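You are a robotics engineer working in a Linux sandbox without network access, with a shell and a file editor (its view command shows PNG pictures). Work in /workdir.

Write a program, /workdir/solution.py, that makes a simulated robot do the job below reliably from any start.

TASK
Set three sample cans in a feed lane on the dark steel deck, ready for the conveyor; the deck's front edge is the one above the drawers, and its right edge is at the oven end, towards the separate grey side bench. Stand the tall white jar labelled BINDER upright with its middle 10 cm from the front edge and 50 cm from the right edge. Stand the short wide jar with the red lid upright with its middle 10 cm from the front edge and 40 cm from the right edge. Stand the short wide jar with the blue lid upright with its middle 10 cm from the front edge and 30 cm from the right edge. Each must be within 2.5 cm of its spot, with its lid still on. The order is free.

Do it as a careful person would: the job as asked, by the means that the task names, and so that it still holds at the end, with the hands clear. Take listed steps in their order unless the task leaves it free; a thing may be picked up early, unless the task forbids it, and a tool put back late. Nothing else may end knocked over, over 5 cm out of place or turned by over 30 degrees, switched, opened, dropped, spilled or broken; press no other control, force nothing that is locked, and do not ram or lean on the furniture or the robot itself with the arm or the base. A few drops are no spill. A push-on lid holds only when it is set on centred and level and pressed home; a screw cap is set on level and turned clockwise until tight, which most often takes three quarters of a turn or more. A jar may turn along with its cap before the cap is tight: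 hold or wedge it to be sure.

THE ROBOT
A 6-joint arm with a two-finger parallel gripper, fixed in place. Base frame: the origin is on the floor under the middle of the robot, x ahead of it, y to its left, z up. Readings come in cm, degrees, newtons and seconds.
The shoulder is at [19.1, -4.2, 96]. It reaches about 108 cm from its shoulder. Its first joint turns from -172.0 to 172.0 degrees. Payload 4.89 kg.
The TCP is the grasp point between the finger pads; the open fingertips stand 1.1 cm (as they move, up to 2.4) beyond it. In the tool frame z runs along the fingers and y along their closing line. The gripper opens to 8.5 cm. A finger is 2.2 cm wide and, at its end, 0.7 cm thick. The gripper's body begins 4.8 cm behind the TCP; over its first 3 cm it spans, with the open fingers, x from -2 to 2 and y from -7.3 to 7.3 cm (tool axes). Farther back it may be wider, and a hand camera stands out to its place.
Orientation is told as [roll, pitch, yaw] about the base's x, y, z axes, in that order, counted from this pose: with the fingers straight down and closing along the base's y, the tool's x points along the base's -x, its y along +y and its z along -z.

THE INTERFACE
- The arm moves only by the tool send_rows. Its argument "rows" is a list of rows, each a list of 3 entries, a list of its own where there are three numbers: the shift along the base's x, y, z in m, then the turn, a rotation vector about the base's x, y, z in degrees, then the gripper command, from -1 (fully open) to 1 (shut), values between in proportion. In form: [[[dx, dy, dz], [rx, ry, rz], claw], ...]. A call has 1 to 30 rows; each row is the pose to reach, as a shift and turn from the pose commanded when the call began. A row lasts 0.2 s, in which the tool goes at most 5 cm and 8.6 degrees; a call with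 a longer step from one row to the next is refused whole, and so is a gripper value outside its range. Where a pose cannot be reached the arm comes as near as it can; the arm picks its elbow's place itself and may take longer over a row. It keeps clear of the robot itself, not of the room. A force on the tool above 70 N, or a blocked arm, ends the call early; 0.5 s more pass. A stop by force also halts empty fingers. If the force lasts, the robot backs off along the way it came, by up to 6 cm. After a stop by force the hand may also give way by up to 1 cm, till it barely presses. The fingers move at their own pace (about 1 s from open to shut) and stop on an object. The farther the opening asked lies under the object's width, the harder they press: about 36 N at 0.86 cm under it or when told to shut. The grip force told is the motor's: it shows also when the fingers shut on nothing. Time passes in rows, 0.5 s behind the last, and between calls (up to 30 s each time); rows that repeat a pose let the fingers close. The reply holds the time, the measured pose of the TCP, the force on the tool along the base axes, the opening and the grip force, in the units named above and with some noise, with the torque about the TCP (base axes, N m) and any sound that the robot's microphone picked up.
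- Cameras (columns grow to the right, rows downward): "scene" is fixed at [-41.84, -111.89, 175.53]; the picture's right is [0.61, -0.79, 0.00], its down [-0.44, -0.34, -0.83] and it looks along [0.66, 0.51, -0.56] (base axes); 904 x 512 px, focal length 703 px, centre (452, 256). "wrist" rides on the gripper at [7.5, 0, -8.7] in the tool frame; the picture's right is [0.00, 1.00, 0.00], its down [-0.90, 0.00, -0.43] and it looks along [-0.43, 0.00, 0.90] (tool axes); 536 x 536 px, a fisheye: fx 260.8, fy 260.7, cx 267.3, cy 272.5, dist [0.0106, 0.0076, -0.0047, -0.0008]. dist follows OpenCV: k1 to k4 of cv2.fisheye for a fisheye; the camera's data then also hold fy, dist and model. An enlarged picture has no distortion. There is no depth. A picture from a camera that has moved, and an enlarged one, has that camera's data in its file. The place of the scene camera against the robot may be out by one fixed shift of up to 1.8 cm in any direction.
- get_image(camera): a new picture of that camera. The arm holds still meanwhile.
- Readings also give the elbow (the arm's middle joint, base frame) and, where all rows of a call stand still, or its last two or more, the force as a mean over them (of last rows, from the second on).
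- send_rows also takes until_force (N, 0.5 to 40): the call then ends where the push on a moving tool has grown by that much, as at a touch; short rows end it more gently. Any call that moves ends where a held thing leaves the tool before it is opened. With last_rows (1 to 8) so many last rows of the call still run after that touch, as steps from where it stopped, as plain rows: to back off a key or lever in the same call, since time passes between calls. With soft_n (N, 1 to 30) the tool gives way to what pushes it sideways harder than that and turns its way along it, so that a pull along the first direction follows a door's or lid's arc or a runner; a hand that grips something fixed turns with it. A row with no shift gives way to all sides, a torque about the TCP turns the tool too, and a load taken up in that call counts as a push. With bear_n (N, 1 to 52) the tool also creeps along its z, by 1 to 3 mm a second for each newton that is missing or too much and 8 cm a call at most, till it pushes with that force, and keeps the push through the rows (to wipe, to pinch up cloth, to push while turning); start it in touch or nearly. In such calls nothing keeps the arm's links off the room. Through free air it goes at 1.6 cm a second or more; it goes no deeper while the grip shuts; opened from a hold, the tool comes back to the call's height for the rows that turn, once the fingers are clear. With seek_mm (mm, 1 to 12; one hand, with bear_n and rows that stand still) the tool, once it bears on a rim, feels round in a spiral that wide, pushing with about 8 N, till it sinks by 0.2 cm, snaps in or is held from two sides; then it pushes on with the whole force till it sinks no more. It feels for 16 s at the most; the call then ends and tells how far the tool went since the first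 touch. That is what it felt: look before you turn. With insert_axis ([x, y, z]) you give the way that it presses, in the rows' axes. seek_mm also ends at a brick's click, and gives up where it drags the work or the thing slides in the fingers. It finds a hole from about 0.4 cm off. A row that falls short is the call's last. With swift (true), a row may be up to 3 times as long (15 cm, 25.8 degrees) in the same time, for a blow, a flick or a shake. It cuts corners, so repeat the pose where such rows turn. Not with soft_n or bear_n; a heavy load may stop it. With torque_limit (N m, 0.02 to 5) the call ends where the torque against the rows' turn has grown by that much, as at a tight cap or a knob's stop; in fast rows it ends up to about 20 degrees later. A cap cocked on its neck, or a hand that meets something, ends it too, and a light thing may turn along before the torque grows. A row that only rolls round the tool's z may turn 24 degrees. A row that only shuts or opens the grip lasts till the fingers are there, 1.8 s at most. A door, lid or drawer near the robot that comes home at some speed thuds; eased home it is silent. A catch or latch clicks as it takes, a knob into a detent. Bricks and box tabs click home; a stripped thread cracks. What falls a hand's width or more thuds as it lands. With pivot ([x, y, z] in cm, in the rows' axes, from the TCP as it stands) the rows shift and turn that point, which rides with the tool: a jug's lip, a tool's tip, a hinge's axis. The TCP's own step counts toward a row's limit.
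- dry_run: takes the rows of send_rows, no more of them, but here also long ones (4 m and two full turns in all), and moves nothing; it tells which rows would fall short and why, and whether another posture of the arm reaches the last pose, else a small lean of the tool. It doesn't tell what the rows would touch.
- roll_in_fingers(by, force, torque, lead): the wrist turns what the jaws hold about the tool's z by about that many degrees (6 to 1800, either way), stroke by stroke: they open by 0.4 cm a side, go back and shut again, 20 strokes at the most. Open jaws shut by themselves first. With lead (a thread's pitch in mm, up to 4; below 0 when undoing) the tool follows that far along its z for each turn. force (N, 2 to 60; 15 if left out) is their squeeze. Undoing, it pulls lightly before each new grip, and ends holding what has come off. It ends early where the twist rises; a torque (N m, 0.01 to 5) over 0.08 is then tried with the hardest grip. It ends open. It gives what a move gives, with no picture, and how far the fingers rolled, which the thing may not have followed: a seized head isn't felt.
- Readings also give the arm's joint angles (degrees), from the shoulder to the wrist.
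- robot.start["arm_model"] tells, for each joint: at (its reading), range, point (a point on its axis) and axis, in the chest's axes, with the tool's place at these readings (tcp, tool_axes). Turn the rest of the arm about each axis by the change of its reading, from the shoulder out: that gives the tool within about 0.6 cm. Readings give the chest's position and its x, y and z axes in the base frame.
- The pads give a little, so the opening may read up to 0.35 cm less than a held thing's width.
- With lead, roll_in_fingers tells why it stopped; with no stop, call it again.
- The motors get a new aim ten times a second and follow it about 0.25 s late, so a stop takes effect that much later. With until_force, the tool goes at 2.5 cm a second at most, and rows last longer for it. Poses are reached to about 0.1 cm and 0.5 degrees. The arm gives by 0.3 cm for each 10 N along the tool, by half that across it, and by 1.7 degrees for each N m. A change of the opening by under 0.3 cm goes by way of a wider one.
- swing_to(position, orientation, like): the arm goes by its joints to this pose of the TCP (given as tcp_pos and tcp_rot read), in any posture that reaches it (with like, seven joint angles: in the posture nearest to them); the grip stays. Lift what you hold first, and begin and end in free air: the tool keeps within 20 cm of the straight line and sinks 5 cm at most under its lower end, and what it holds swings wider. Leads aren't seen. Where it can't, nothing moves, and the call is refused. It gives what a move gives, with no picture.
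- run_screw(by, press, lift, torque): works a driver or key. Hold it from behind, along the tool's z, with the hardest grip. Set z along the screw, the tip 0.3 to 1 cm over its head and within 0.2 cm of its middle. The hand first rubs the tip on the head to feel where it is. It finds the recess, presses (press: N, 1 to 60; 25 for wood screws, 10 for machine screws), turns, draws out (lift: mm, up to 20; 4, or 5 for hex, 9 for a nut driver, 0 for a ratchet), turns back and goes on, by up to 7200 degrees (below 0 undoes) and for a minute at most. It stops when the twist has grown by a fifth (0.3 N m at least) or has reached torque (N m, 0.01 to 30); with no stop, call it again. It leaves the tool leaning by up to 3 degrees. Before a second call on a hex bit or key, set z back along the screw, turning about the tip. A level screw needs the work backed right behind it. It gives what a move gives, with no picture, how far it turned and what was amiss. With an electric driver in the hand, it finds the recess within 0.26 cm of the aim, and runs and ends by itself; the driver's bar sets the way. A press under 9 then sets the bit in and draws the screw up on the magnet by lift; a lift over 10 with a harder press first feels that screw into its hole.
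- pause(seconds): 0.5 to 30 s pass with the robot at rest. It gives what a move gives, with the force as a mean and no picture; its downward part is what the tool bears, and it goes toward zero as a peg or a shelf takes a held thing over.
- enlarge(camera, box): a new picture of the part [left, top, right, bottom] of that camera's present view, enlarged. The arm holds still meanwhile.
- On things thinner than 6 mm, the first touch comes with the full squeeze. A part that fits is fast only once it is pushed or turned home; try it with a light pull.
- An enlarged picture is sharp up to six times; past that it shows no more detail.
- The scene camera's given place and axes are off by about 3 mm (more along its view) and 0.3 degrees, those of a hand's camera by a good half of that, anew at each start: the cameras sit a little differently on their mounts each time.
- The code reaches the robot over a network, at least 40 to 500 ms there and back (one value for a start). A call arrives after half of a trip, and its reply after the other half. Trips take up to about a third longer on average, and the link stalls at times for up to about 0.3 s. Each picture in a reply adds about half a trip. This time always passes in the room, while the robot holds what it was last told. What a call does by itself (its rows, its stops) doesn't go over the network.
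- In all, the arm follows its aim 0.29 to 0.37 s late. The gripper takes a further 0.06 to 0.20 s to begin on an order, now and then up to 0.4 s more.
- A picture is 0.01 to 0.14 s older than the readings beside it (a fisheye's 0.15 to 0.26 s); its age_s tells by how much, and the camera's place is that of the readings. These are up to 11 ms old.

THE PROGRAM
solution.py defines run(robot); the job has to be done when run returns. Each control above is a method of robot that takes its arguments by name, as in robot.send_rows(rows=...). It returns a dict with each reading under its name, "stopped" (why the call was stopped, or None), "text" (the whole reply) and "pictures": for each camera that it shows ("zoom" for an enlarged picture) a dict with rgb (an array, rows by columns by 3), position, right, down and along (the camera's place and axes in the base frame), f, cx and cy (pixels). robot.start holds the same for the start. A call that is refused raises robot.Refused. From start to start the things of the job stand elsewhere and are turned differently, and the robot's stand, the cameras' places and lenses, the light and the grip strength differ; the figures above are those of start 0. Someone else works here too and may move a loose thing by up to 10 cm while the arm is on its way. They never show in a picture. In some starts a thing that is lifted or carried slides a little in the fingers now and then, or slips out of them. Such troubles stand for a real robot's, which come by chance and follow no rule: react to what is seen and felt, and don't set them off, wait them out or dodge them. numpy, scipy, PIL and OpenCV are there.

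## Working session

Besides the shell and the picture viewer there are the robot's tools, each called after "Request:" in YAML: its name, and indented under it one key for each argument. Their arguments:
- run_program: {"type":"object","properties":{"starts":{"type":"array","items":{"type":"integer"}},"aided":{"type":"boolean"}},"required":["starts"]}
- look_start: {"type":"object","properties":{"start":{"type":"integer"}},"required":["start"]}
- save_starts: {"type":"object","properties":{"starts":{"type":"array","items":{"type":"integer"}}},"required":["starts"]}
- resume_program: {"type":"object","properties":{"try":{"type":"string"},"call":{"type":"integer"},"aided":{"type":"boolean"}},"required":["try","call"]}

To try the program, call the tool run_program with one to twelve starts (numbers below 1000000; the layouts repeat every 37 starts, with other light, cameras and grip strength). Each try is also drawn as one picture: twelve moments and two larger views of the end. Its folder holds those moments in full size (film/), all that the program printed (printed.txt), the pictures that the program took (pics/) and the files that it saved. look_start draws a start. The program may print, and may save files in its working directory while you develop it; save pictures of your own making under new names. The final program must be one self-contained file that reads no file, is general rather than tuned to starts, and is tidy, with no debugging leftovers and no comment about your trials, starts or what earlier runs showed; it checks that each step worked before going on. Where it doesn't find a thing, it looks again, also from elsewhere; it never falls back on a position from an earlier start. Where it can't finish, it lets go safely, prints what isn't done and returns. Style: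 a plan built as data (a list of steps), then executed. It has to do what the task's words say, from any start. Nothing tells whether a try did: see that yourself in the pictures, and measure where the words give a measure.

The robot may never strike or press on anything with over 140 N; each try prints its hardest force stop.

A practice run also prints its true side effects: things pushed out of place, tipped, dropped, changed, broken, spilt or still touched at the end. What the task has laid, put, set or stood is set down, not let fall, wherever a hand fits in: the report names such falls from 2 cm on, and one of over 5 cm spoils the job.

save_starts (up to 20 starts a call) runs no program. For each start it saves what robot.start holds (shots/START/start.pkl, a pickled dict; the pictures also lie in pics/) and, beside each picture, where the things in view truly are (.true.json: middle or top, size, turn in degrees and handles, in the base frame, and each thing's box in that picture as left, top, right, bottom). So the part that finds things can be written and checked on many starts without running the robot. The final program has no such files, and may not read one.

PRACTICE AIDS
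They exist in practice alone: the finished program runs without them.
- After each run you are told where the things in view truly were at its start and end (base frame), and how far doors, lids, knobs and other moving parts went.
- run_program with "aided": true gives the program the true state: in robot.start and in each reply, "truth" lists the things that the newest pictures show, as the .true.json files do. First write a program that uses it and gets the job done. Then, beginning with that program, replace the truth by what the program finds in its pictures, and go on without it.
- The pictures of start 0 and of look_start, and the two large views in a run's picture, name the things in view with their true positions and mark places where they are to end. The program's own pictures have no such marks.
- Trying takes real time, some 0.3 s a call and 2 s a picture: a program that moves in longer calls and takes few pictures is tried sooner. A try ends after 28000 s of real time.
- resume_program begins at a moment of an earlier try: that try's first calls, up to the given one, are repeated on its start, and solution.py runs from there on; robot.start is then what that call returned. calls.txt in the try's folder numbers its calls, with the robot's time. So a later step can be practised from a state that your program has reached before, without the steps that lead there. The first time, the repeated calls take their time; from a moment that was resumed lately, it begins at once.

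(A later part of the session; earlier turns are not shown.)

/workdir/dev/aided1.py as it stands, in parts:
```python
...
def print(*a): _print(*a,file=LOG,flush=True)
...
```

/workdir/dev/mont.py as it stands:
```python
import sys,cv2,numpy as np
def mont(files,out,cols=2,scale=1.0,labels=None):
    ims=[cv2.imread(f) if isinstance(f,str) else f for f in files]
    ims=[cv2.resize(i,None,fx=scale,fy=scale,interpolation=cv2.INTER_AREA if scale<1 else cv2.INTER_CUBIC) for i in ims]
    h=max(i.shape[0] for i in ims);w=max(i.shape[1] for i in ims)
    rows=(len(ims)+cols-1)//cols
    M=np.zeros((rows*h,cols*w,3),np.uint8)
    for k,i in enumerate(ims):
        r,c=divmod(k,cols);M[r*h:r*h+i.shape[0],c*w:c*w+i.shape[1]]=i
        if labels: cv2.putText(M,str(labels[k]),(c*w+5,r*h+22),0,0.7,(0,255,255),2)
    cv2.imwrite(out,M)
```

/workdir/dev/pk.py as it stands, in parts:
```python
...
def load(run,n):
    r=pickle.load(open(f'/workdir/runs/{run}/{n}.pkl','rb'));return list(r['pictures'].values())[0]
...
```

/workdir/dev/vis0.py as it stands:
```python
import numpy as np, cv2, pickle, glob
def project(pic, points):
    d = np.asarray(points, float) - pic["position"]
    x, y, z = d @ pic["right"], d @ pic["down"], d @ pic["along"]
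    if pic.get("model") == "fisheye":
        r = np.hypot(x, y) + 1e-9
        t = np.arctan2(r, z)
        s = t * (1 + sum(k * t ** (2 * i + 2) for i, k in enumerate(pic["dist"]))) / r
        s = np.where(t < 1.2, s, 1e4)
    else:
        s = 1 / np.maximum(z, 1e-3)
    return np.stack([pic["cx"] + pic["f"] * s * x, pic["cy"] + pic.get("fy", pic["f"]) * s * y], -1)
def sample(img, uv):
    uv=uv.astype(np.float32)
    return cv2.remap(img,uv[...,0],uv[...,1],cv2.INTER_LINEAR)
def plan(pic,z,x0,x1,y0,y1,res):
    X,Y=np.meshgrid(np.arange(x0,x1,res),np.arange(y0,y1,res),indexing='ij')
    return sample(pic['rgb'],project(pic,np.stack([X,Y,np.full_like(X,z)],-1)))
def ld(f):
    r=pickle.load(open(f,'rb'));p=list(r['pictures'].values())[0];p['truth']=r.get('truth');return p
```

View /workdir/dev/v.png

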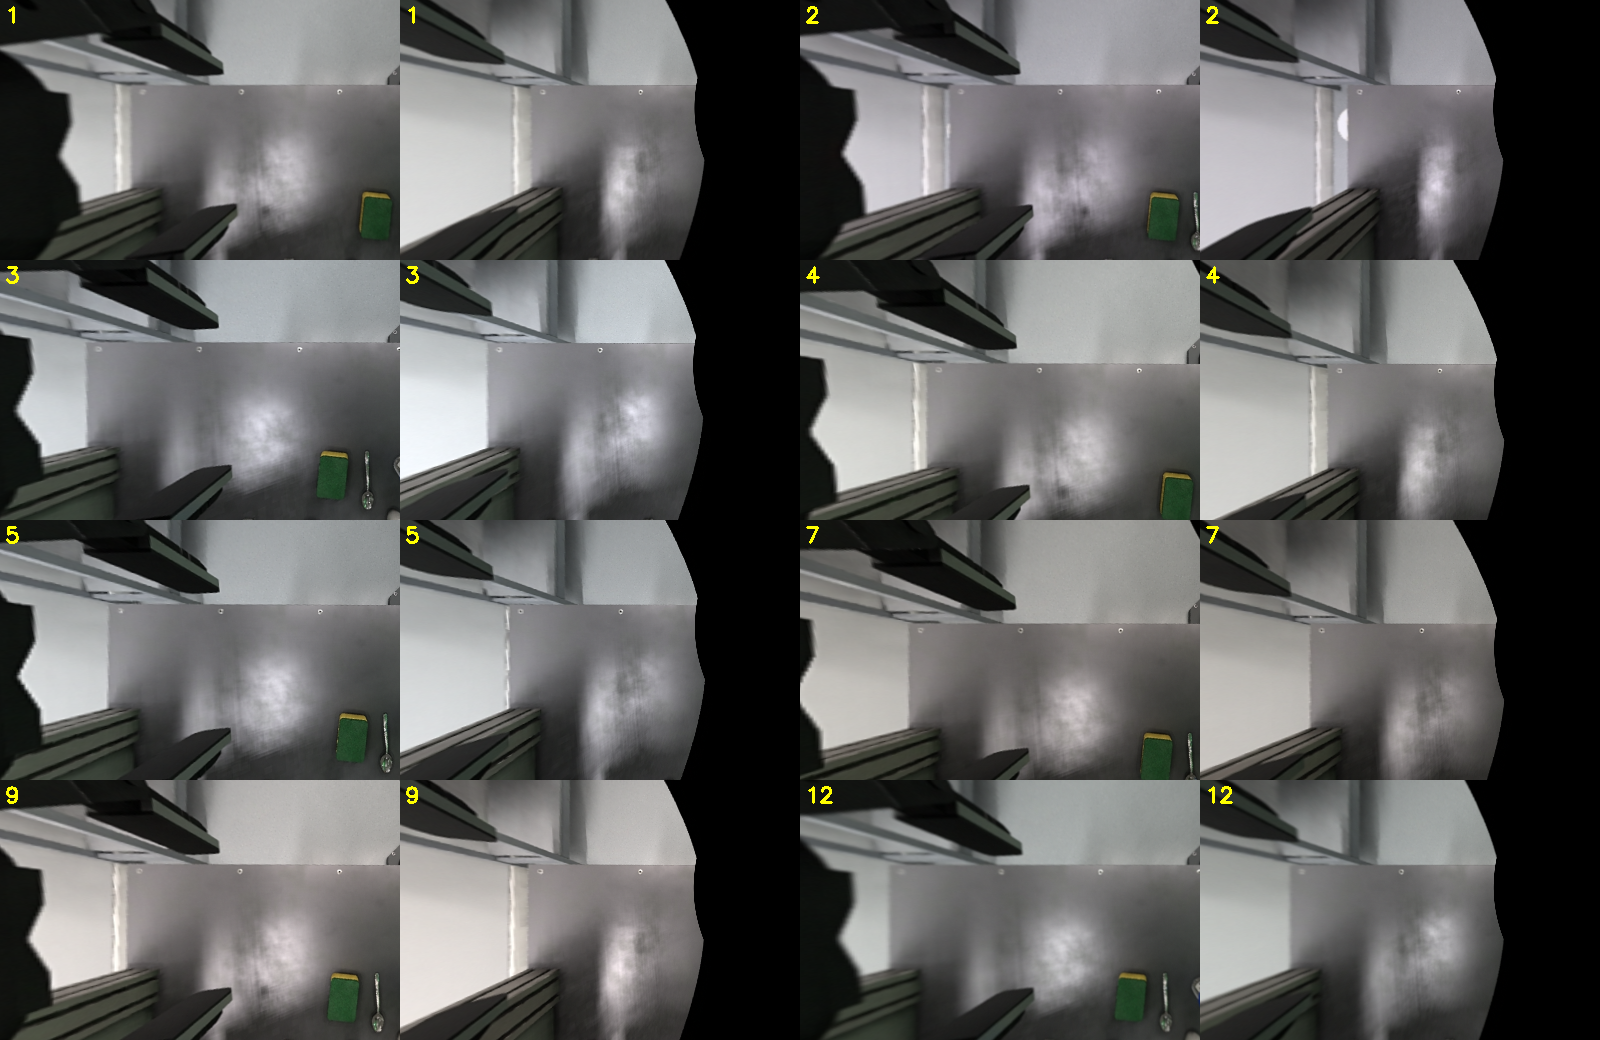

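```bash
cd /workdir/dev; cat > p1_head.py <<'E'
"""Stand three sample jars in a feed lane on the deck.

The hand camera measures the deck's front and right edges and finds each jar by
fitting its outline. Lengths are in cm, angles in degrees, forces in newtons.
"""
from dataclasses import dataclass

import cv2
import numpy as np
from scipy.spatial.transform import Rotation

UP = np.array([0.0, 0.0, 1.0])
DECK_Z = 80.0            # working height of the bench


@dataclass(frozen=True)
class Jar:
    name: str
    colour: str          # the colour it is recognised by
    height: float
    radius: float        # at its widest
    parts: tuple         # the parts of that colour, each as (height, radius) rings
    grip_height: float   # of the TCP over the jar's foot
    grip_width: float
    tilt: float          # outward lean of the fingers, for reach


LID = (((5.2, 2.8), (6.5, 2.8)),)
BODY_AND_CAP = (((0.0, 2.8), (0.4, 3.0), (9.8, 3.0), (11.4, 2.3)), ((11.7, 2.55), (13.5, 2.55)))
BLUE = Jar("jar with the blue lid", "blue", 6.5, 2.8, LID, 4.5, 5.6, 20.0)
RED = Jar("jar with the red lid", "red", 6.5, 2.8, LID, 4.5, 5.6, 20.0)
WHITE = Jar("BINDER jar", "white", 13.5, 3.0, BODY_AND_CAP, 9.6, 6.0, 50.0)


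E
cat > p2_vision.py <<'E'
# ---------------------------------------------------------------- geometry

def unit(v):
    return v / (np.linalg.norm(v, axis=-1, keepdims=True) + 1e-9)


def level(azimuth):
    """Horizontal unit vector(s) of that azimuth."""
    a = np.radians(azimuth)
    return np.stack([np.cos(a), np.sin(a), np.zeros_like(a)], -1)


def across(v):
    """Two unit vectors square to v and to each other."""
    first = unit(np.cross(v, np.eye(3)[np.argmin(np.abs(v))]))
    return first, np.cross(v, first)


def project(pic, points):
    """Pixels of base-frame points, for a pinhole or a fisheye picture."""
    d = np.asarray(points, float) - pic["position"]
    x, y, z = d @ pic["right"], d @ pic["down"], d @ pic["along"]
    if pic.get("model") == "fisheye":
        r = np.hypot(x, y) + 1e-9
        t = np.arctan2(r, z)
        scale = t * (1 + sum(k * t ** (2 * i + 2) for i, k in enumerate(pic["dist"]))) / r
        scale = np.where(t < 1.1, scale, 1e3)
    else:
        scale = 1 / np.maximum(z, 1e-3)
    return np.stack([pic["cx"] + pic["f"] * scale * x,
                     pic["cy"] + pic.get("fy", pic["f"]) * scale * y], -1)


def sample(image, pic, points):
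    """Values of a float image at base-frame points; NaN outside the picture."""
    uv = np.clip(project(pic, points), -9, 9999).astype(np.float32)
    flat = uv.reshape(-1, 2)
    rows = np.vstack([flat, np.zeros((-len(flat) % 128, 2), np.float32)]).reshape(-1, 128, 2)
    values = cv2.remap(image, rows, None, cv2.INTER_LINEAR, borderValue=(np.nan,) * 4)
    return values.reshape(-1, *image.shape[2:])[:len(flat)].reshape(uv.shape[:-1] + image.shape[2:])


def climb(score, start, steps, rounds=4):
    """Pattern search for the maximum of score, halving the steps each round."""
    best, steps = np.array(start, float), np.array(steps, float)
    value = score(best)
    for _ in range(rounds):
        for _ in range(12):
            trials = [best + sign * move for move in np.diag(steps) for sign in (1, -1)]
            values = [score(trial) for trial in trials]
            if max(values) <= value:
                break
            best, value = trials[int(np.argmax(values))], max(values)
        steps /= 2
    return best


# ---------------------------------------------------------------- finding the jars

@dataclass
class Sighting:
    middle: np.ndarray
    axis: np.ndarray     # from the foot to the lid
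    score: float         # 1 for a perfect match of outline and colour

    @property
    def upright(self):
        return self.axis[2] > 0.9


class JarView:
    """One picture, read for one jar."""

    def __init__(self, pic, jar):
        self.pic, self.jar = pic, jar
        rgb = cv2.GaussianBlur(pic["rgb"].astype(np.float32), (0, 0), 0.6)
        r, g, b = rgb[..., 0], rgb[..., 1], rgb[..., 2]
        if jar.colour == "white":
            light = np.log(rgb.min(-1) + 10)
            self.contrast = light / 0.45
            self.fill = np.clip((light - np.percentile(light, 99.7) + 0.85) / 0.4, 0, 1)
        else:
            lead, full = (r - np.maximum(g, b), 0.4) if jar.colour == "red" else (b - np.maximum(r, g), 0.27)
            self.contrast = self.fill = np.clip(lead / (r + g + b + 30) / full, 0, 1)

    def outline(self, middle, axis):
        """Points round the coloured parts' silhouette, their outward normals, and inner points."""
        eye = self.pic["position"]
        distance = np.linalg.norm(middle - eye)
        ray = (middle - eye) / distance
        plane = np.array(across(ray))
        a = np.linspace(0, 2 * np.pi, 32, endpoint=False)
        circle = np.c_[np.cos(a), np.sin(a)] @ np.array(across(axis))
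        hulls = []
        for part in self.jar.parts:
            d = np.vstack([middle + (h - self.jar.height / 2) * axis + r * circle for h, r in part]) - eye
            flat = d @ plane.T * (distance / np.maximum(d @ ray, 0.5))[:, None]
            hulls.append(cv2.convexHull(flat.astype(np.float32))[:, 0])
        rim, normals, inner = [], [], []
        for hull in hulls:
            edges = np.roll(hull, -1, 0) - hull
            lengths = np.linalg.norm(edges, axis=1)
            ends = np.cumsum(lengths)
            along = np.linspace(0, ends[-1], max(int(ends[-1] / 0.4), 8), endpoint=False)
            i = np.searchsorted(ends, along, side="right")
            points = hull[i] + edges[i] * (1 - (ends[i] - along) / lengths[i])[:, None]
            free = np.ones(len(points), bool)
            for other in (h for h in hulls if h is not hull):
                free &= [cv2.pointPolygonTest(other, p, True) < -0.3 for p in points.tolist()]
            rim.append(points[free])
            normals.append(unit(edges[i][free, ::-1] * [1, -1]))
            inner += [share * points + (1 - share) * points.mean(0) for share in (0.3, 0.7)]
        return (middle + np.vstack(rim) @ plane, np.vstack(normals) @ plane,
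                middle + np.vstack(inner) @ plane)

    def match(self, middle, axis, band):
        """How well the picture shows the jar so; the outline may be off by less than band."""
        rim, normals, inner = self.outline(middle, axis)
        if len(rim) == 0:
            return 0.0
        offsets = band * np.array([-1, -0.6, -0.2, 0.2, 0.6, 1])[:, None, None]
        values = sample(self.contrast, self.pic, rim + offsets * normals)
        steps = np.clip(np.nan_to_num(values[:3] - values[:2:-1]), 0, 1)
        fill = np.nan_to_num(sample(self.fill, self.pic, inner)).mean()
        return float(np.average(steps.mean(1), weights=[2, 2, 1]) * fill)

    def fit(self, pose, start, steps):
        """The best sighting near start; pose maps the parameters to (middle, axis)."""
        pixel = np.linalg.norm(pose(start)[0] - self.pic["position"]) / self.pic["f"]
        fine = max(0.25, 3 * pixel)
        rough = climb(lambda p: self.match(*pose(p), max(1.0, fine)), start, steps, 2)
        best = climb(lambda p: self.match(*pose(p), fine), rough, np.array(steps) / 4, 3)
        return Sighting(*pose(best), self.match(*pose(best), fine))

    def rough_scores(self, middles, axis):
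        """Colour on the jar less colour beside it, for many places at once."""
        heights = [h for part in self.jar.parts for h, _ in part]
        count = int(np.ptp(heights) / 2) + 1
        stations = min(heights) + np.ptp(heights) * (np.arange(count) + 0.5) / count
        centres = middles[:, None] + (stations - self.jar.height / 2)[:, None] * axis
        side = self.jar.radius * unit(np.cross(axis, middles - self.pic["position"]))[:, None]
        on, left, right = (
            np.mean([np.nan_to_num(sample(self.fill, self.pic, centres + k * side)) for k in shares], (0, 2))
            for shares in ((-0.65, 0, 0.65), (-1.4,), (1.4,)))
        return on - 0.4 * (left + right)

    def search(self, places, lying=False, tries=6):
        """The best sighting of the jar standing (or lying) at one of the (x, y) places."""
        z = DECK_Z + (self.jar.radius if lying else self.jar.height / 2)
        headings = np.arange(0, 360, 20.0) if lying else [0.0]
        middles = np.c_[places, np.full(len(places), z)]

        def pose(p):
            return np.array([p[0], p[1], z]), level(p[2]) if lying else UP

        scores = np.array([self.rough_scores(middles, pose([0, 0, h])[1]) for h in headings])
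        best = Sighting(middles[0], UP, 0.0)
        for _ in range(tries):
            h, i = np.unravel_index(np.argmax(scores), scores.shape)
            if scores[h, i] < 0.2:
                break
            free = 3 if lying else 2
            found = self.fit(pose, [*places[i], headings[h]][:free], [0.8, 0.8, 12][:free])
            best = max(best, found, key=lambda s: s.score)
            alike = np.cos(np.radians(np.subtract(headings, headings[h]))) > 0.7
            scores[np.ix_(alike, np.linalg.norm(places - places[i], axis=1) < 2.5)] = 0
        return best


def grid(centre, half, step=1.0):
    """(x, y) places in a rectangle round centre."""
    half = np.broadcast_to(half, 2)
    axes = [c + np.arange(-h, h + step / 2, step) for c, h in zip(centre, half)]
    return np.stack(np.meshgrid(*axes), -1).reshape(-1, 2)


E
cat > t_jar.py <<'E'
import sys,glob,time,pickle
exec(open('p1_head.py').read()+open('p2_vision.py').read())
from vis0 import ld
J={'blue':(BLUE,'limestone jar'),'red':(RED,'iron ore jar'),'white':(WHITE,'binder jar')}
import collections
res=collections.defaultdict(list)
for f in sorted(glob.glob('../runs/008_start*/*.pkl')):
    tag=f.split('/')[-1][3:-4]
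    if tag=='home': cs=['blue','red']
    elif tag.split('_')[-1] in('far','near','at','set'): cs=[tag.split('_')[0]]
    else: continue
    p=ld(f)
    for c in cs:
        t=[x for x in p['truth'] if x['name']==J[c][1]][0]
        t0=time.time()
        pl=grid((70,-25),(50,70)) if tag.endswith(('far','home')) else grid(np.array(t['centre'][:2])+[.4,.3],12)
        s=JarView(p,J[c][0]).search(pl)
        e=s.middle[:2]-t['centre'][:2]
        res[c,tag].append('%.2f(%.1f,%.1f)'%(s.score,*e));dt=time.time()-t0
        res[c,tag+' t']=['%.1f'%dt]
for k,v in res.items():
    if not k[1].endswith(' t'): print(k,' '.join(v),res[k[0],k[1]+' t'])
E
python3 t_jar.py
```

```text
('blue', 'home') 0.79(-0.3,0.0) 0.77(0.1,0.0) 0.79(-0.1,-0.2) 0.80(-0.3,-0.3) 0.81(-0.0,-0.4) 0.83(0.2,0.1) 0.83(0.0,-0.1) 0.80(0.1,-0.2) ['0.4']
('red', 'home') 0.79(-0.3,-0.1) 0.74(0.1,0.1) 0.78(-0.1,-0.2) 0.80(-0.3,-0.2) 0.79(0.0,-0.2) 0.81(0.2,0.2) 0.76(0.1,0.0) 0.76(0.1,-0.1) ['0.4']
('blue', 'blue_far') 0.80(-0.2,0.1) 0.80(-0.0,0.0) 0.81(0.1,0.2) 0.83(-0.2,-0.2) 0.82(0.1,-0.1) 0.83(0.1,0.1) 0.83(-0.0,-0.1) 0.83(0.1,-0.2) ['0.4']
('blue', 'blue_near') 0.79(-0.1,0.0) 0.79(-0.1,0.1) 0.81(0.2,-0.3) 0.80(-0.1,-0.3) 0.79(0.1,-0.3) 0.83(0.1,-0.1) 0.79(0.0,-0.1) 0.82(-0.0,-0.1) ['0.3']
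('blue', 'blue_at') 0.54(-0.4,0.1) 0.85(-0.1,0.1) 0.81(0.0,-0.2) 0.86(-0.2,-0.1) 0.76(0.1,-0.3) 0.84(0.1,-0.1) 0.68(0.1,-0.2) 0.78(-0.1,-0.1) ['0.4']
('blue', 'blue_set') 0.59(-0.0,0.1) 0.65(-0.1,0.1) 0.69(-0.0,-0.2) 0.74(-0.3,0.0) 0.62(-0.1,-0.2) 0.67(0.0,-0.1) 0.68(-0.1,-0.1) 0.66(0.0,-0.1) ['0.3']
('red', 'red_far') 0.79(-0.2,0.1) 0.76(-0.0,0.1) 0.78(0.1,0.2) 0.81(-0.2,-0.1) 0.78(0.1,-0.0) 0.81(0.1,0.2) 0.76(0.0,-0.0) 0.77(0.1,-0.1) ['0.4']
('red', 'red_near') 0.79(-0.1,0.1) 0.77(-0.0,0.2) 0.78(0.1,0.0) 0.79(-0.1,-0.2) 0.79(0.1,-0.1) 0.81(0.1,-0.0) 0.72(0.0,-0.0) 0.78(-0.0,-0.1) ['0.4']
('red', 'red_at') 0.49(-0.3,0.2) 0.78(-0.2,0.2) 0.65(-0.1,-0.0) 0.77(-0.1,-0.2) 0.83(0.0,-0.2) 0.85(0.1,0.0) 0.62(0.3,-0.2) 0.83(-0.1,-0.1) ['0.6']
('red', 'red_set') 0.52(0.0,0.2) 0.57(-0.0,0.1) 0.57(0.1,-0.2) 0.60(-0.2,-0.2) 0.54(-0.1,-0.2) 0.58(0.0,-0.1) 0.58(-0.1,-0.0) 0.59(0.0,-0.1) ['0.3']
('white', 'white_far') 0.86(-0.1,-0.1) 0.95(-0.3,0.1) 0.97(0.2,0.2) 0.92(0.2,-0.0) 0.96(0.4,-0.2) 0.99(0.2,0.1) 0.95(0.1,-0.1) 0.46(-3.8,11.2) ['0.9']
('white', 'white_near') 0.93(0.0,-0.2) 0.92(-0.1,0.0) 0.95(0.5,-0.3) 0.88(-0.2,-0.3) 0.95(0.1,-0.3) 0.96(-0.0,0.0) 0.89(-0.0,-0.1) 0.83(-0.0,-0.1) ['0.9']
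('white', 'white_at') 0.43(0.2,-0.1) 0.37(-0.0,0.1) 0.40(0.4,-0.2) 0.39(-0.1,-0.2) 0.43(0.1,-0.2) 0.43(0.1,0.0) 0.39(0.1,-0.1) 0.48(-0.1,0.0) ['0.7']
('white', 'white_set') 0.26(0.0,-0.1) 0.24(1.2,-12.1) 0.39(0.0,-0.2) 0.27(-0.3,0.0) 0.34(0.2,-1.9) 0.32(-0.1,-0.0) 0.29(2.0,-12.4) 0.30(0.2,-1.7) ['0.6']
```

```bash
cd /workdir/dev; python3 -c "
from vis0 import *
from mont import mont
fs=[glob.glob(f'../runs/008_start{s}/*_{n}.pkl')[0] for s,n in ((12,'white_far'),(9,'white_far'),(9,'white_near'),(9,'white_at'),(2,'white_set'),(9,'white_set'),(1,'white_carry'),(1,'red_set'))]
mont([ld(f)['rgb'][...,::-1].copy() for f in fs],'v.png',4,.85,[f[12:-4] for f in fs])
"
```

```text
(no output)
```

View /workdir/dev/v.png

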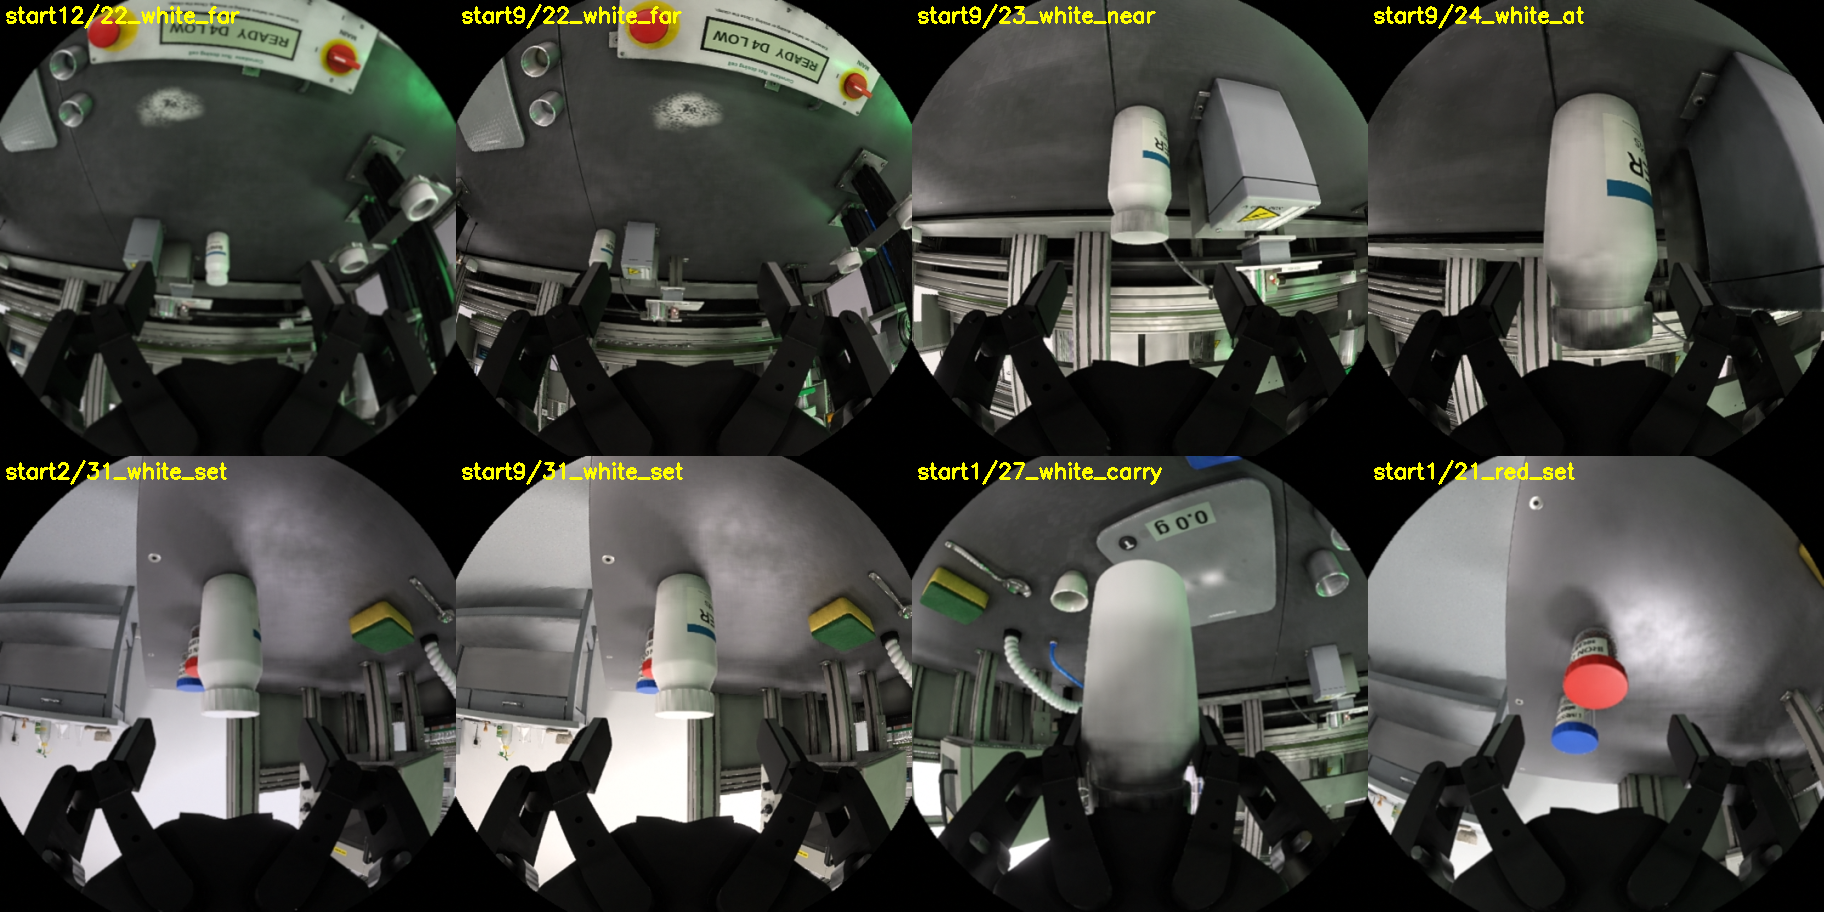

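```bash
cd /workdir/dev; python3 -c "
from vis0 import *
from mont import mont
import json
def deck(s):
    t=[x for x in json.load(open(f'../shots/{s}/pics/000_scene.true.json'))['things']]
    st=[x for x in t if x['name']=='front deck strip'][0]['top'];b=[x for x in t if x['name']=='binder jar'][0]['centre']
    return st[0]-13,st[1]-83,b
ims=[]
for s,p in ((3,ld(glob.glob('../runs/008_start3/*white_far.pkl')[0])),(3,pickle.load(open('../shots/3/start.pkl','rb'))['pictures']['scene'])):
    fx,ry,b=deck(s)
    im=plan(p,80,fx,fx+125,ry+40,ry+200,.18)[...,::-1].copy()
    im=np.clip(im*1.5,0,255).astype(np.uint8)
    for k in range(37):
        f,r,b=deck(k);cv2.circle(im,(int((b[1]-r-40)/.18),int((b[0]-f)/.18)),int(3/.18),(0,255,255),1)
    for u in range(0,125,10): cv2.putText(im,str(u),(0,int(u/.18)+4),0,.4,(0,0,255))
    for v in range(40,200,10): cv2.putText(im,str(v),(int((v-40)/.18)-8,12),0,.4,(0,0,255))
    ims.append(im)
mont(ims,'v.png',2,1)
"
```

```text
(no output)
```

View /workdir/dev/v.png

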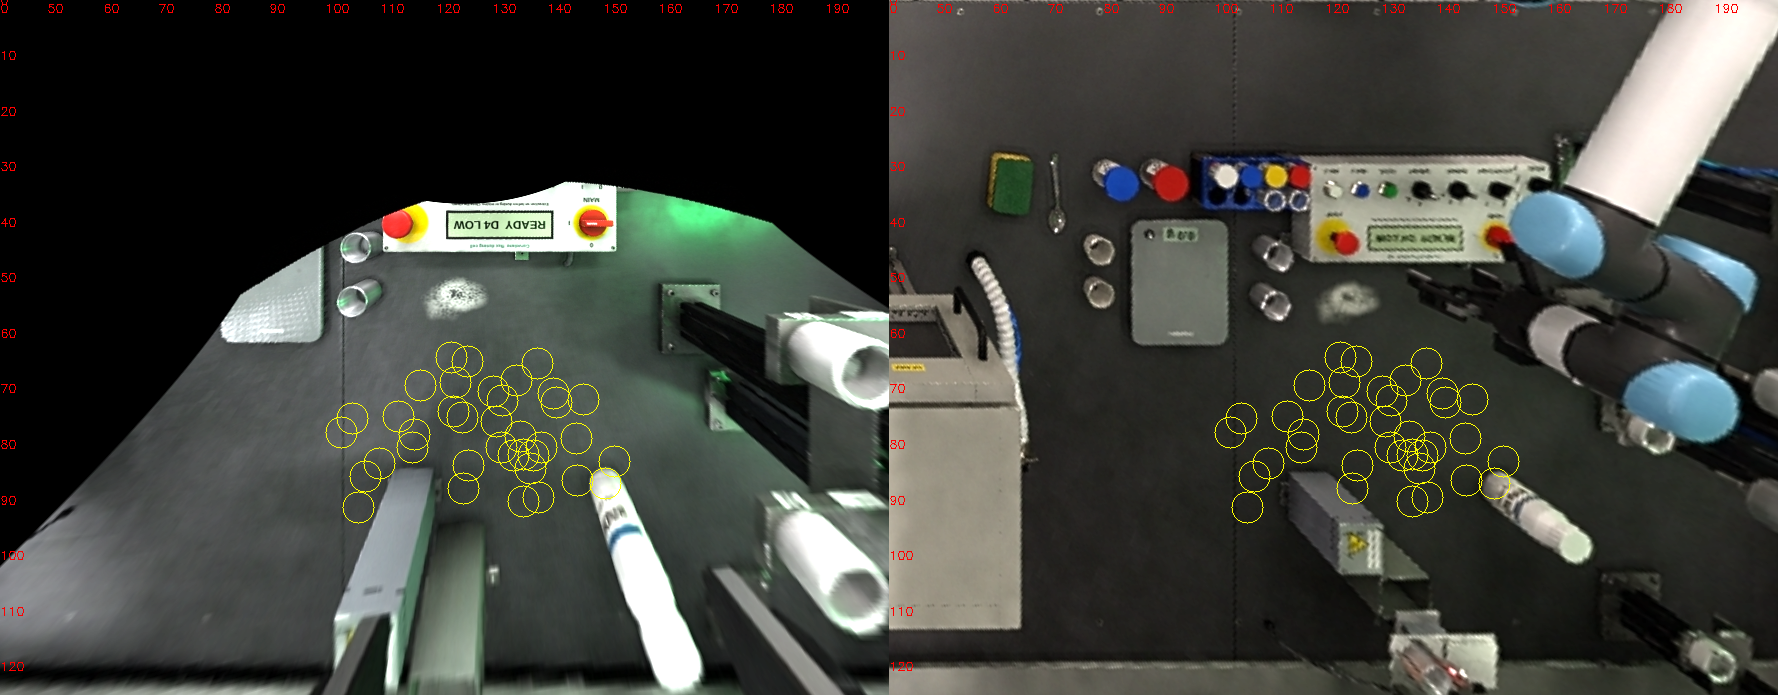

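```bash
cd /workdir/dev; python3 - <<'E'
s=open('p2_vision.py').read()
s=s.replace('''            np.mean([np.nan_to_num(sample(self.fill, self.pic, centres + k * side)) for k in shares], (0, 2))
            for shares in ((-0.65, 0, 0.65), (-1.4,), (1.4,)))
''','''            np.mean([np.nan_to_num(sample(self.fill, self.pic, centres + k * side), nan=unseen)
                     for k in shares], (0, 2))
            for shares, unseen in (((-0.65, 0, 0.65), 0), ((-1.4,), 1), ((1.4,), 1)))
''').replace('tries=6','tries=8')
open('p2_vision.py','w').write(s)
E
cat > p3_deck.py <<'E'
# ---------------------------------------------------------------- finding the deck

@dataclass
class Deck:
    corner: np.ndarray   # where the front and right edges meet
    inward: np.ndarray   # square to the front edge

    @property
    def leftward(self):
        return np.cross(UP, self.inward)

    def point(self, from_front, from_right, height=0.0):
        return self.corner + from_front * self.inward + from_right * self.leftward + height * UP

    def places(self, from_front, from_right):
        """A grid of (x, y) places over these ranges of distance from the two edges."""
        spans = np.array([from_front, from_right], float)
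        cells = grid(spans.mean(1), np.ptp(spans, axis=1) / 2)
        return (self.corner + cells @ np.array([self.inward, self.leftward]))[:, :2]


def first_edge(pic, start, outward, width, reach):
    """Going over the deck from start, the first sharp, straight step across the way; or None."""
    step = 0.1
    distances = np.arange(0, reach, step)
    lanes = np.linspace(-width / 2, width / 2, 25)
    points = start + lanes[:, None, None] * np.cross(UP, outward) + distances[:, None] * outward
    light = sample(np.log(pic["rgb"].astype(np.float32) + 10), pic, points)
    fine, broad = (gaussian_filter1d(light, sigma / step, axis=1, order=1) / step for sigma in (0.3, 0.9))
    strength = np.nan_to_num(np.linalg.norm(np.median(fine - broad, axis=0), axis=-1))
    over = np.flatnonzero(strength > 0.09)
    if len(over) == 0:
        return None
    near = slice(over[0], over[0] + int(1.5 / step))
    slope = np.nan_to_num(np.linalg.norm(np.median(fine, axis=0), axis=-1))
    return start + distances[near][np.argmax(slope[near])] * outward


def straight_run(points, least):
    """The largest set of points on one line that runs roughly along y; None if under least."""
    best = []
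    for a, b in combinations(points, 2):
        direction = unit(b - a)
        if abs(direction[1]) > 0.97:
            on_line = [p for p in points if abs(np.cross(p - a, direction)[2]) < 0.5]
            best = max(best, on_line, key=len)
    return np.array(best) if len(best) >= least else None


def front_edge_points(pic):
    """Points of the front edge, from a picture taken over the deck's front strip."""
    x, y, _ = pic["position"]
    found = (first_edge(pic, np.array([x + 2, y - ahead, DECK_Z]), level(180), 7, 30)
             for ahead in range(0, 36, 5))
    return [p for p in found if p is not None]


def right_edge_point(pic, front_point, inward):
    """A point of the right edge, from a picture taken over the front strip; or None."""
    leftward = np.cross(UP, inward)
    below = front_point + ((pic["position"] - front_point) @ leftward - 10) * leftward
    found = [first_edge(pic, below + d * inward, -leftward, 6, 70) for d in (4, 8, 12, 16, 20)]
    found = np.array([p for p in found if p is not None])
    if len(found) < 3:
        return None
    offsets = found @ leftward
    agreeing = found[np.abs(offsets - np.median(offsets)) < 0.6]
    return agreeing.mean(0) if len(agreeing) >= 3 else None


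E
sed -i 's/^from scipy.spatial.transform/from scipy.ndimage import gaussian_filter1d\n&/; s/^from dataclasses import dataclass/&\nfrom itertools import combinations/' p1_head.py
cat > t_edge.py <<'E'
import sys,glob,time,pickle,json
exec(open('p1_head.py').read()+open('p2_vision.py').read()+open('p3_deck.py').read())
from vis0 import ld
np.set_printoptions(precision=1,suppress=True,linewidth=170)
for s in (1,2,3,4,5,7,9,12):
    st=[x for x in json.load(open(f'../shots/{s}/pics/000_scene.true.json'))['things'] if x['name']=='front deck strip'][0]['top'];fx,ry=st[0]-13,st[1]-83
    o=[]
    for n in ('01_home','02_edge','03_edge'):
        p=ld(f'../runs/008_start{s}/{n}.pkl')
        pts=front_edge_points(p); o.append(np.array([q[0]-fx for q in pts]))
        if n!='01_home':
            r=right_edge_point(p,np.array([fx,0,80.]),level(0)); o.append(None if r is None else round(r[1]-ry,2))
    print(s,*o)
E
python3 t_edge.py; python3 t_jar.py | grep white_far
```

```text
1 [-0.1 -0.1 -0.1 -0.1 -0.1  0.   0. ] [0.  0.  0.  0.1 0.1 0.1 0.1 0.1] 0.57 [0.1 0.1 0.2 0.2 0.2 0.2 0.1] None
2 [ 0.   0.   0.  -0.1 -0.1  0.   0.   0. ] [-0.  -0.   0.1  0.1  0.1  0.1  0.1  0.3] None [ 0.   0.1  0.1  0.1  0.1  0.2 -0.8  0. ] -0.17
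3 [-0.5 -0.5 -0.5 -0.5 -0.6 -0.7 -0.5 -0.5] [-0.5 -0.5 -0.6 -0.6 -0.5 -0.5 -0.5 -0.5] -0.41 [-0.4 -0.4 -0.4 -0.4 -0.4 -0.5 -0.3] -0.32
4 [-0.2 -0.2 -0.2 -0.3 -0.3 -0.3 -0.3 -0.3] [-0.2 -0.2 -0.3 -0.3 -0.2 -0.3 -0.3 -0.4] -0.46 [-0.1 -0.1 -0.2 -0.2 -0.1 -1.3 -1.3] -0.27
5 [ 0.2  0.2  0.2  0.1 -0.   0.1  0.2  0.2] [-0.  -0.  -0.1 -0.  -0.  -0.  -0.  -0.4] -0.05 [-0.1  0.   0.   0.  -0.4 -0.2 -1.2] 0.22
7 [-0.2 -0.2 -0.2 -0.2 -0.3 -0.3 -0.2 -0.2] [-0.3 -0.3 -0.4 -0.3 -0.3 -0.2 -0.2 -0.6] 0.04 [-0.3 -0.2 -0.2 -0.2 -0.7 -0.3 -1.3] 0.4
9 [ 0.1  0.1  0.   0.  -0.2  0.   0.1  0.1] [ 0.1 -0.  -0.  -0.  -0.  -0.  -0.  -0. ] -0.38 [ 0.   0.   0.   0.   0.  -0.2] None
12 [ 0.1  0.1  0.1  0.1 -0.1  0.   0.1  0.2] [ 0.1  0.1 -0.  -0.   0.1  0.1  0.1  0.1] 0.21 [ 0.1  0.1  0.1  0.1  0.1 -0.5  0.1] 0.4
('white', 'white_far') 0.86(-0.1,-0.1) 0.95(-0.3,0.1) 0.97(0.2,0.2) 0.92(0.2,-0.0) 0.96(0.4,-0.2) 1.00(0.1,0.1) 0.95(0.1,-0.1) 0.47(-3.8,11.2) ['1.4']
```

```bash
cd /workdir/dev; cat > t2.py <<'E'
exec(open('t_edge.py').read().split('for s in')[0])
from scipy.signal import find_peaks
for s,n,fx,ry in ((1,'03_edge',21,-113),(2,'02_edge',21,-108),(9,'03_edge',21,-113),(12,'03_edge',21,-123),(12,'02_edge',21,-123)):
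    pic=ld(f'../runs/008_start{s}/{n}.pkl')
    for d in (4,8,12,16,20):
        start=np.array([fx+d,pic['position'][1]-10,80]);outward=level(-90);step=.1
        distances = np.arange(0, 60, step);lanes = np.linspace(-3,3, 25)
        points = start + lanes[:, None, None] * np.cross(UP, outward) + distances[:, None] * outward
        light = sample(np.log(pic["rgb"].astype(np.float32) + 10), pic, points)
        fine, broad = (gaussian_filter1d(light, sigma / step, axis=1, order=1) / step for sigma in (0.3, 0.9))
        st = np.nan_to_num(np.linalg.norm(np.median(fine - broad, axis=0), axis=-1))
        pk,_=find_peaks(st,height=.04)
        print(s,n,d,[(round(float(start[1]-distances[i]-ry),1),round(float(st[i]),2)) for i in pk if start[1]-distances[i]-ry>-3])
p=ld(glob.glob('../runs/008_start12/*white_far.pkl')[0]);v=JarView(p,WHITE)
m=np.array([111.3,11.2,86.75]);print(v.rough_scores(m[None],UP),v.match(m,UP,.6))
pl=grid((70,-25),(50,70));sc=v.rough_scores(np.c_[pl,np.full(len(pl),86.75)],UP)
for k in range(14):
    i=np.argmax(sc);print(pl[i],round(sc[i],2),end='; ');sc[np.linalg.norm(pl-pl[i],axis=1)<2.5]=0
E
python3 t2.py
```

```text
1 03_edge 4 [(0.7, 0.07), (-2.6, 0.26)]
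1 03_edge 8 [(1.6, 0.05), (0.6, 0.12), (-0.4, 0.04), (-1.7, 0.06), (-2.7, 0.26)]
1 03_edge 12 [(26.9, 0.05), (1.7, 0.06), (0.6, 0.14), (-0.9, 0.05), (-1.3, 0.05), (-2.7, 0.26)]
1 03_edge 16 [(27.1, 0.08), (26.2, 0.06), (24.5, 0.06), (18.4, 0.04), (0.6, 0.06), (-2.5, 0.24)]
1 03_edge 20 [(27.0, 0.24), (26.6, 0.21), (24.4, 0.07), (23.0, 0.06), (19.9, 0.06), (19.1, 0.07), (18.5, 0.08), (18.3, 0.07), (16.4, 0.06), (9.5, 0.04), (7.0, 0.04), (1.7, 0.06), (0.7, 0.1), (-0.5, 0.04), (-2.6, 0.24)]
2 02_edge 4 [(1.3, 0.05), (0.2, 0.23), (-1.0, 0.32), (-2.0, 0.15)]
2 02_edge 8 [(1.3, 0.06), (0.2, 0.24), (-0.9, 0.33), (-1.9, 0.17)]
2 02_edge 12 [(31.8, 0.05), (1.4, 0.1), (0.4, 0.46), (-0.7, 0.39), (-1.8, 0.18)]
2 02_edge 16 [(32.3, 0.08), (32.0, 0.08), (31.2, 0.08), (28.6, 0.05), (26.7, 0.05), (1.2, 0.07), (0.2, 0.25), (-0.9, 0.26), (-1.9, 0.12)]
2 02_edge 20 [(33.9, 0.05), (33.1, 0.06), (32.4, 0.07), (31.7, 0.05), (31.5, 0.04), (28.7, 0.11), (27.4, 0.1), (27.1, 0.1), (25.7, 0.04), (20.8, 0.04), (19.6, 0.06), (18.6, 0.09), (16.5, 0.04), (1.3, 0.08), (0.2, 0.25), (-0.9, 0.25), (-1.8, 0.12)]
9 03_edge 4 [(0.8, 0.05), (-0.2, 0.11), (-2.6, 0.07)]
9 03_edge 8 [(0.7, 0.06), (-0.1, 0.14), (-1.8, 0.04), (-2.2, 0.05), (-2.5, 0.06)]
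9 03_edge 12 [(26.7, 0.05), (0.7, 0.05), (-0.2, 0.08)]
9 03_edge 16 [(26.9, 0.11), (25.9, 0.04), (24.1, 0.04), (22.6, 0.04), (0.7, 0.06), (-0.2, 0.13), (-2.7, 0.04)]
9 03_edge 20 [(26.9, 0.21), (26.6, 0.21), (25.4, 0.04), (24.4, 0.05), (24.1, 0.06), (22.7, 0.07), (19.6, 0.06), (18.5, 0.07), (18.1, 0.08), (17.5, 0.06), (16.5, 0.05), (16.3, 0.05), (15.9, 0.05), (0.7, 0.07), (-0.2, 0.13)]
12 03_edge 4 [(1.7, 0.04), (0.3, 0.11), (-0.9, 0.05)]
12 03_edge 8 [(1.6, 0.06), (0.4, 0.14), (-0.8, 0.05)]
12 03_edge 12 [(33.6, 0.05), (31.7, 0.05), (1.6, 0.07), (0.4, 0.15), (-0.9, 0.06)]
12 03_edge 16 [(37.1, 0.05), (32.8, 0.08), (32.1, 0.06), (30.3, 0.05), (27.4, 0.06), (27.1, 0.06), (1.6, 0.07), (0.4, 0.15), (-0.9, 0.06)]
12 03_edge 20 [(33.0, 0.04), (32.5, 0.07), (31.9, 0.08), (31.1, 0.06), (30.9, 0.06), (30.5, 0.06), (29.2, 0.15), (27.9, 0.11), (27.6, 0.12), (19.5, 0.04), (1.6, 0.08), (0.5, 0.17), (-0.9, 0.07)]
12 02_edge 4 [(0.2, 0.09)]
12 02_edge 8 [(1.5, 0.04), (0.1, 0.09)]
12 02_edge 12 [(1.5, 0.05), (0.1, 0.12), (-1.3, 0.05)]
12 02_edge 16 [(33.2, 0.05), (32.0, 0.04), (1.6, 0.06), (0.2, 0.13), (-1.3, 0.06)]
12 02_edge 20 [(40.4, 0.04), (39.1, 0.04), (38.8, 0.04), (33.6, 0.05), (33.4, 0.05), (32.4, 0.07), (1.5, 0.07), (0.2, 0.14), (-1.2, 0.06)]
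[0.9] 0.9167519322115317
[113.  12.] 1.0; [110.  11.] 1.0; [116.  12.] 0.92; [107.  11.] 0.87; [120.  12.] 0.84; [104.  11.] 0.69; [71.  1.] 0.64; [108.  -9.] 0.55; [63. 16.] 0.52; [64. 10.] 0.52; [111. -10.] 0.52; [100.  10.] 0.5; [105.  -8.] 0.49; [63. -2.] 0.49; 
```

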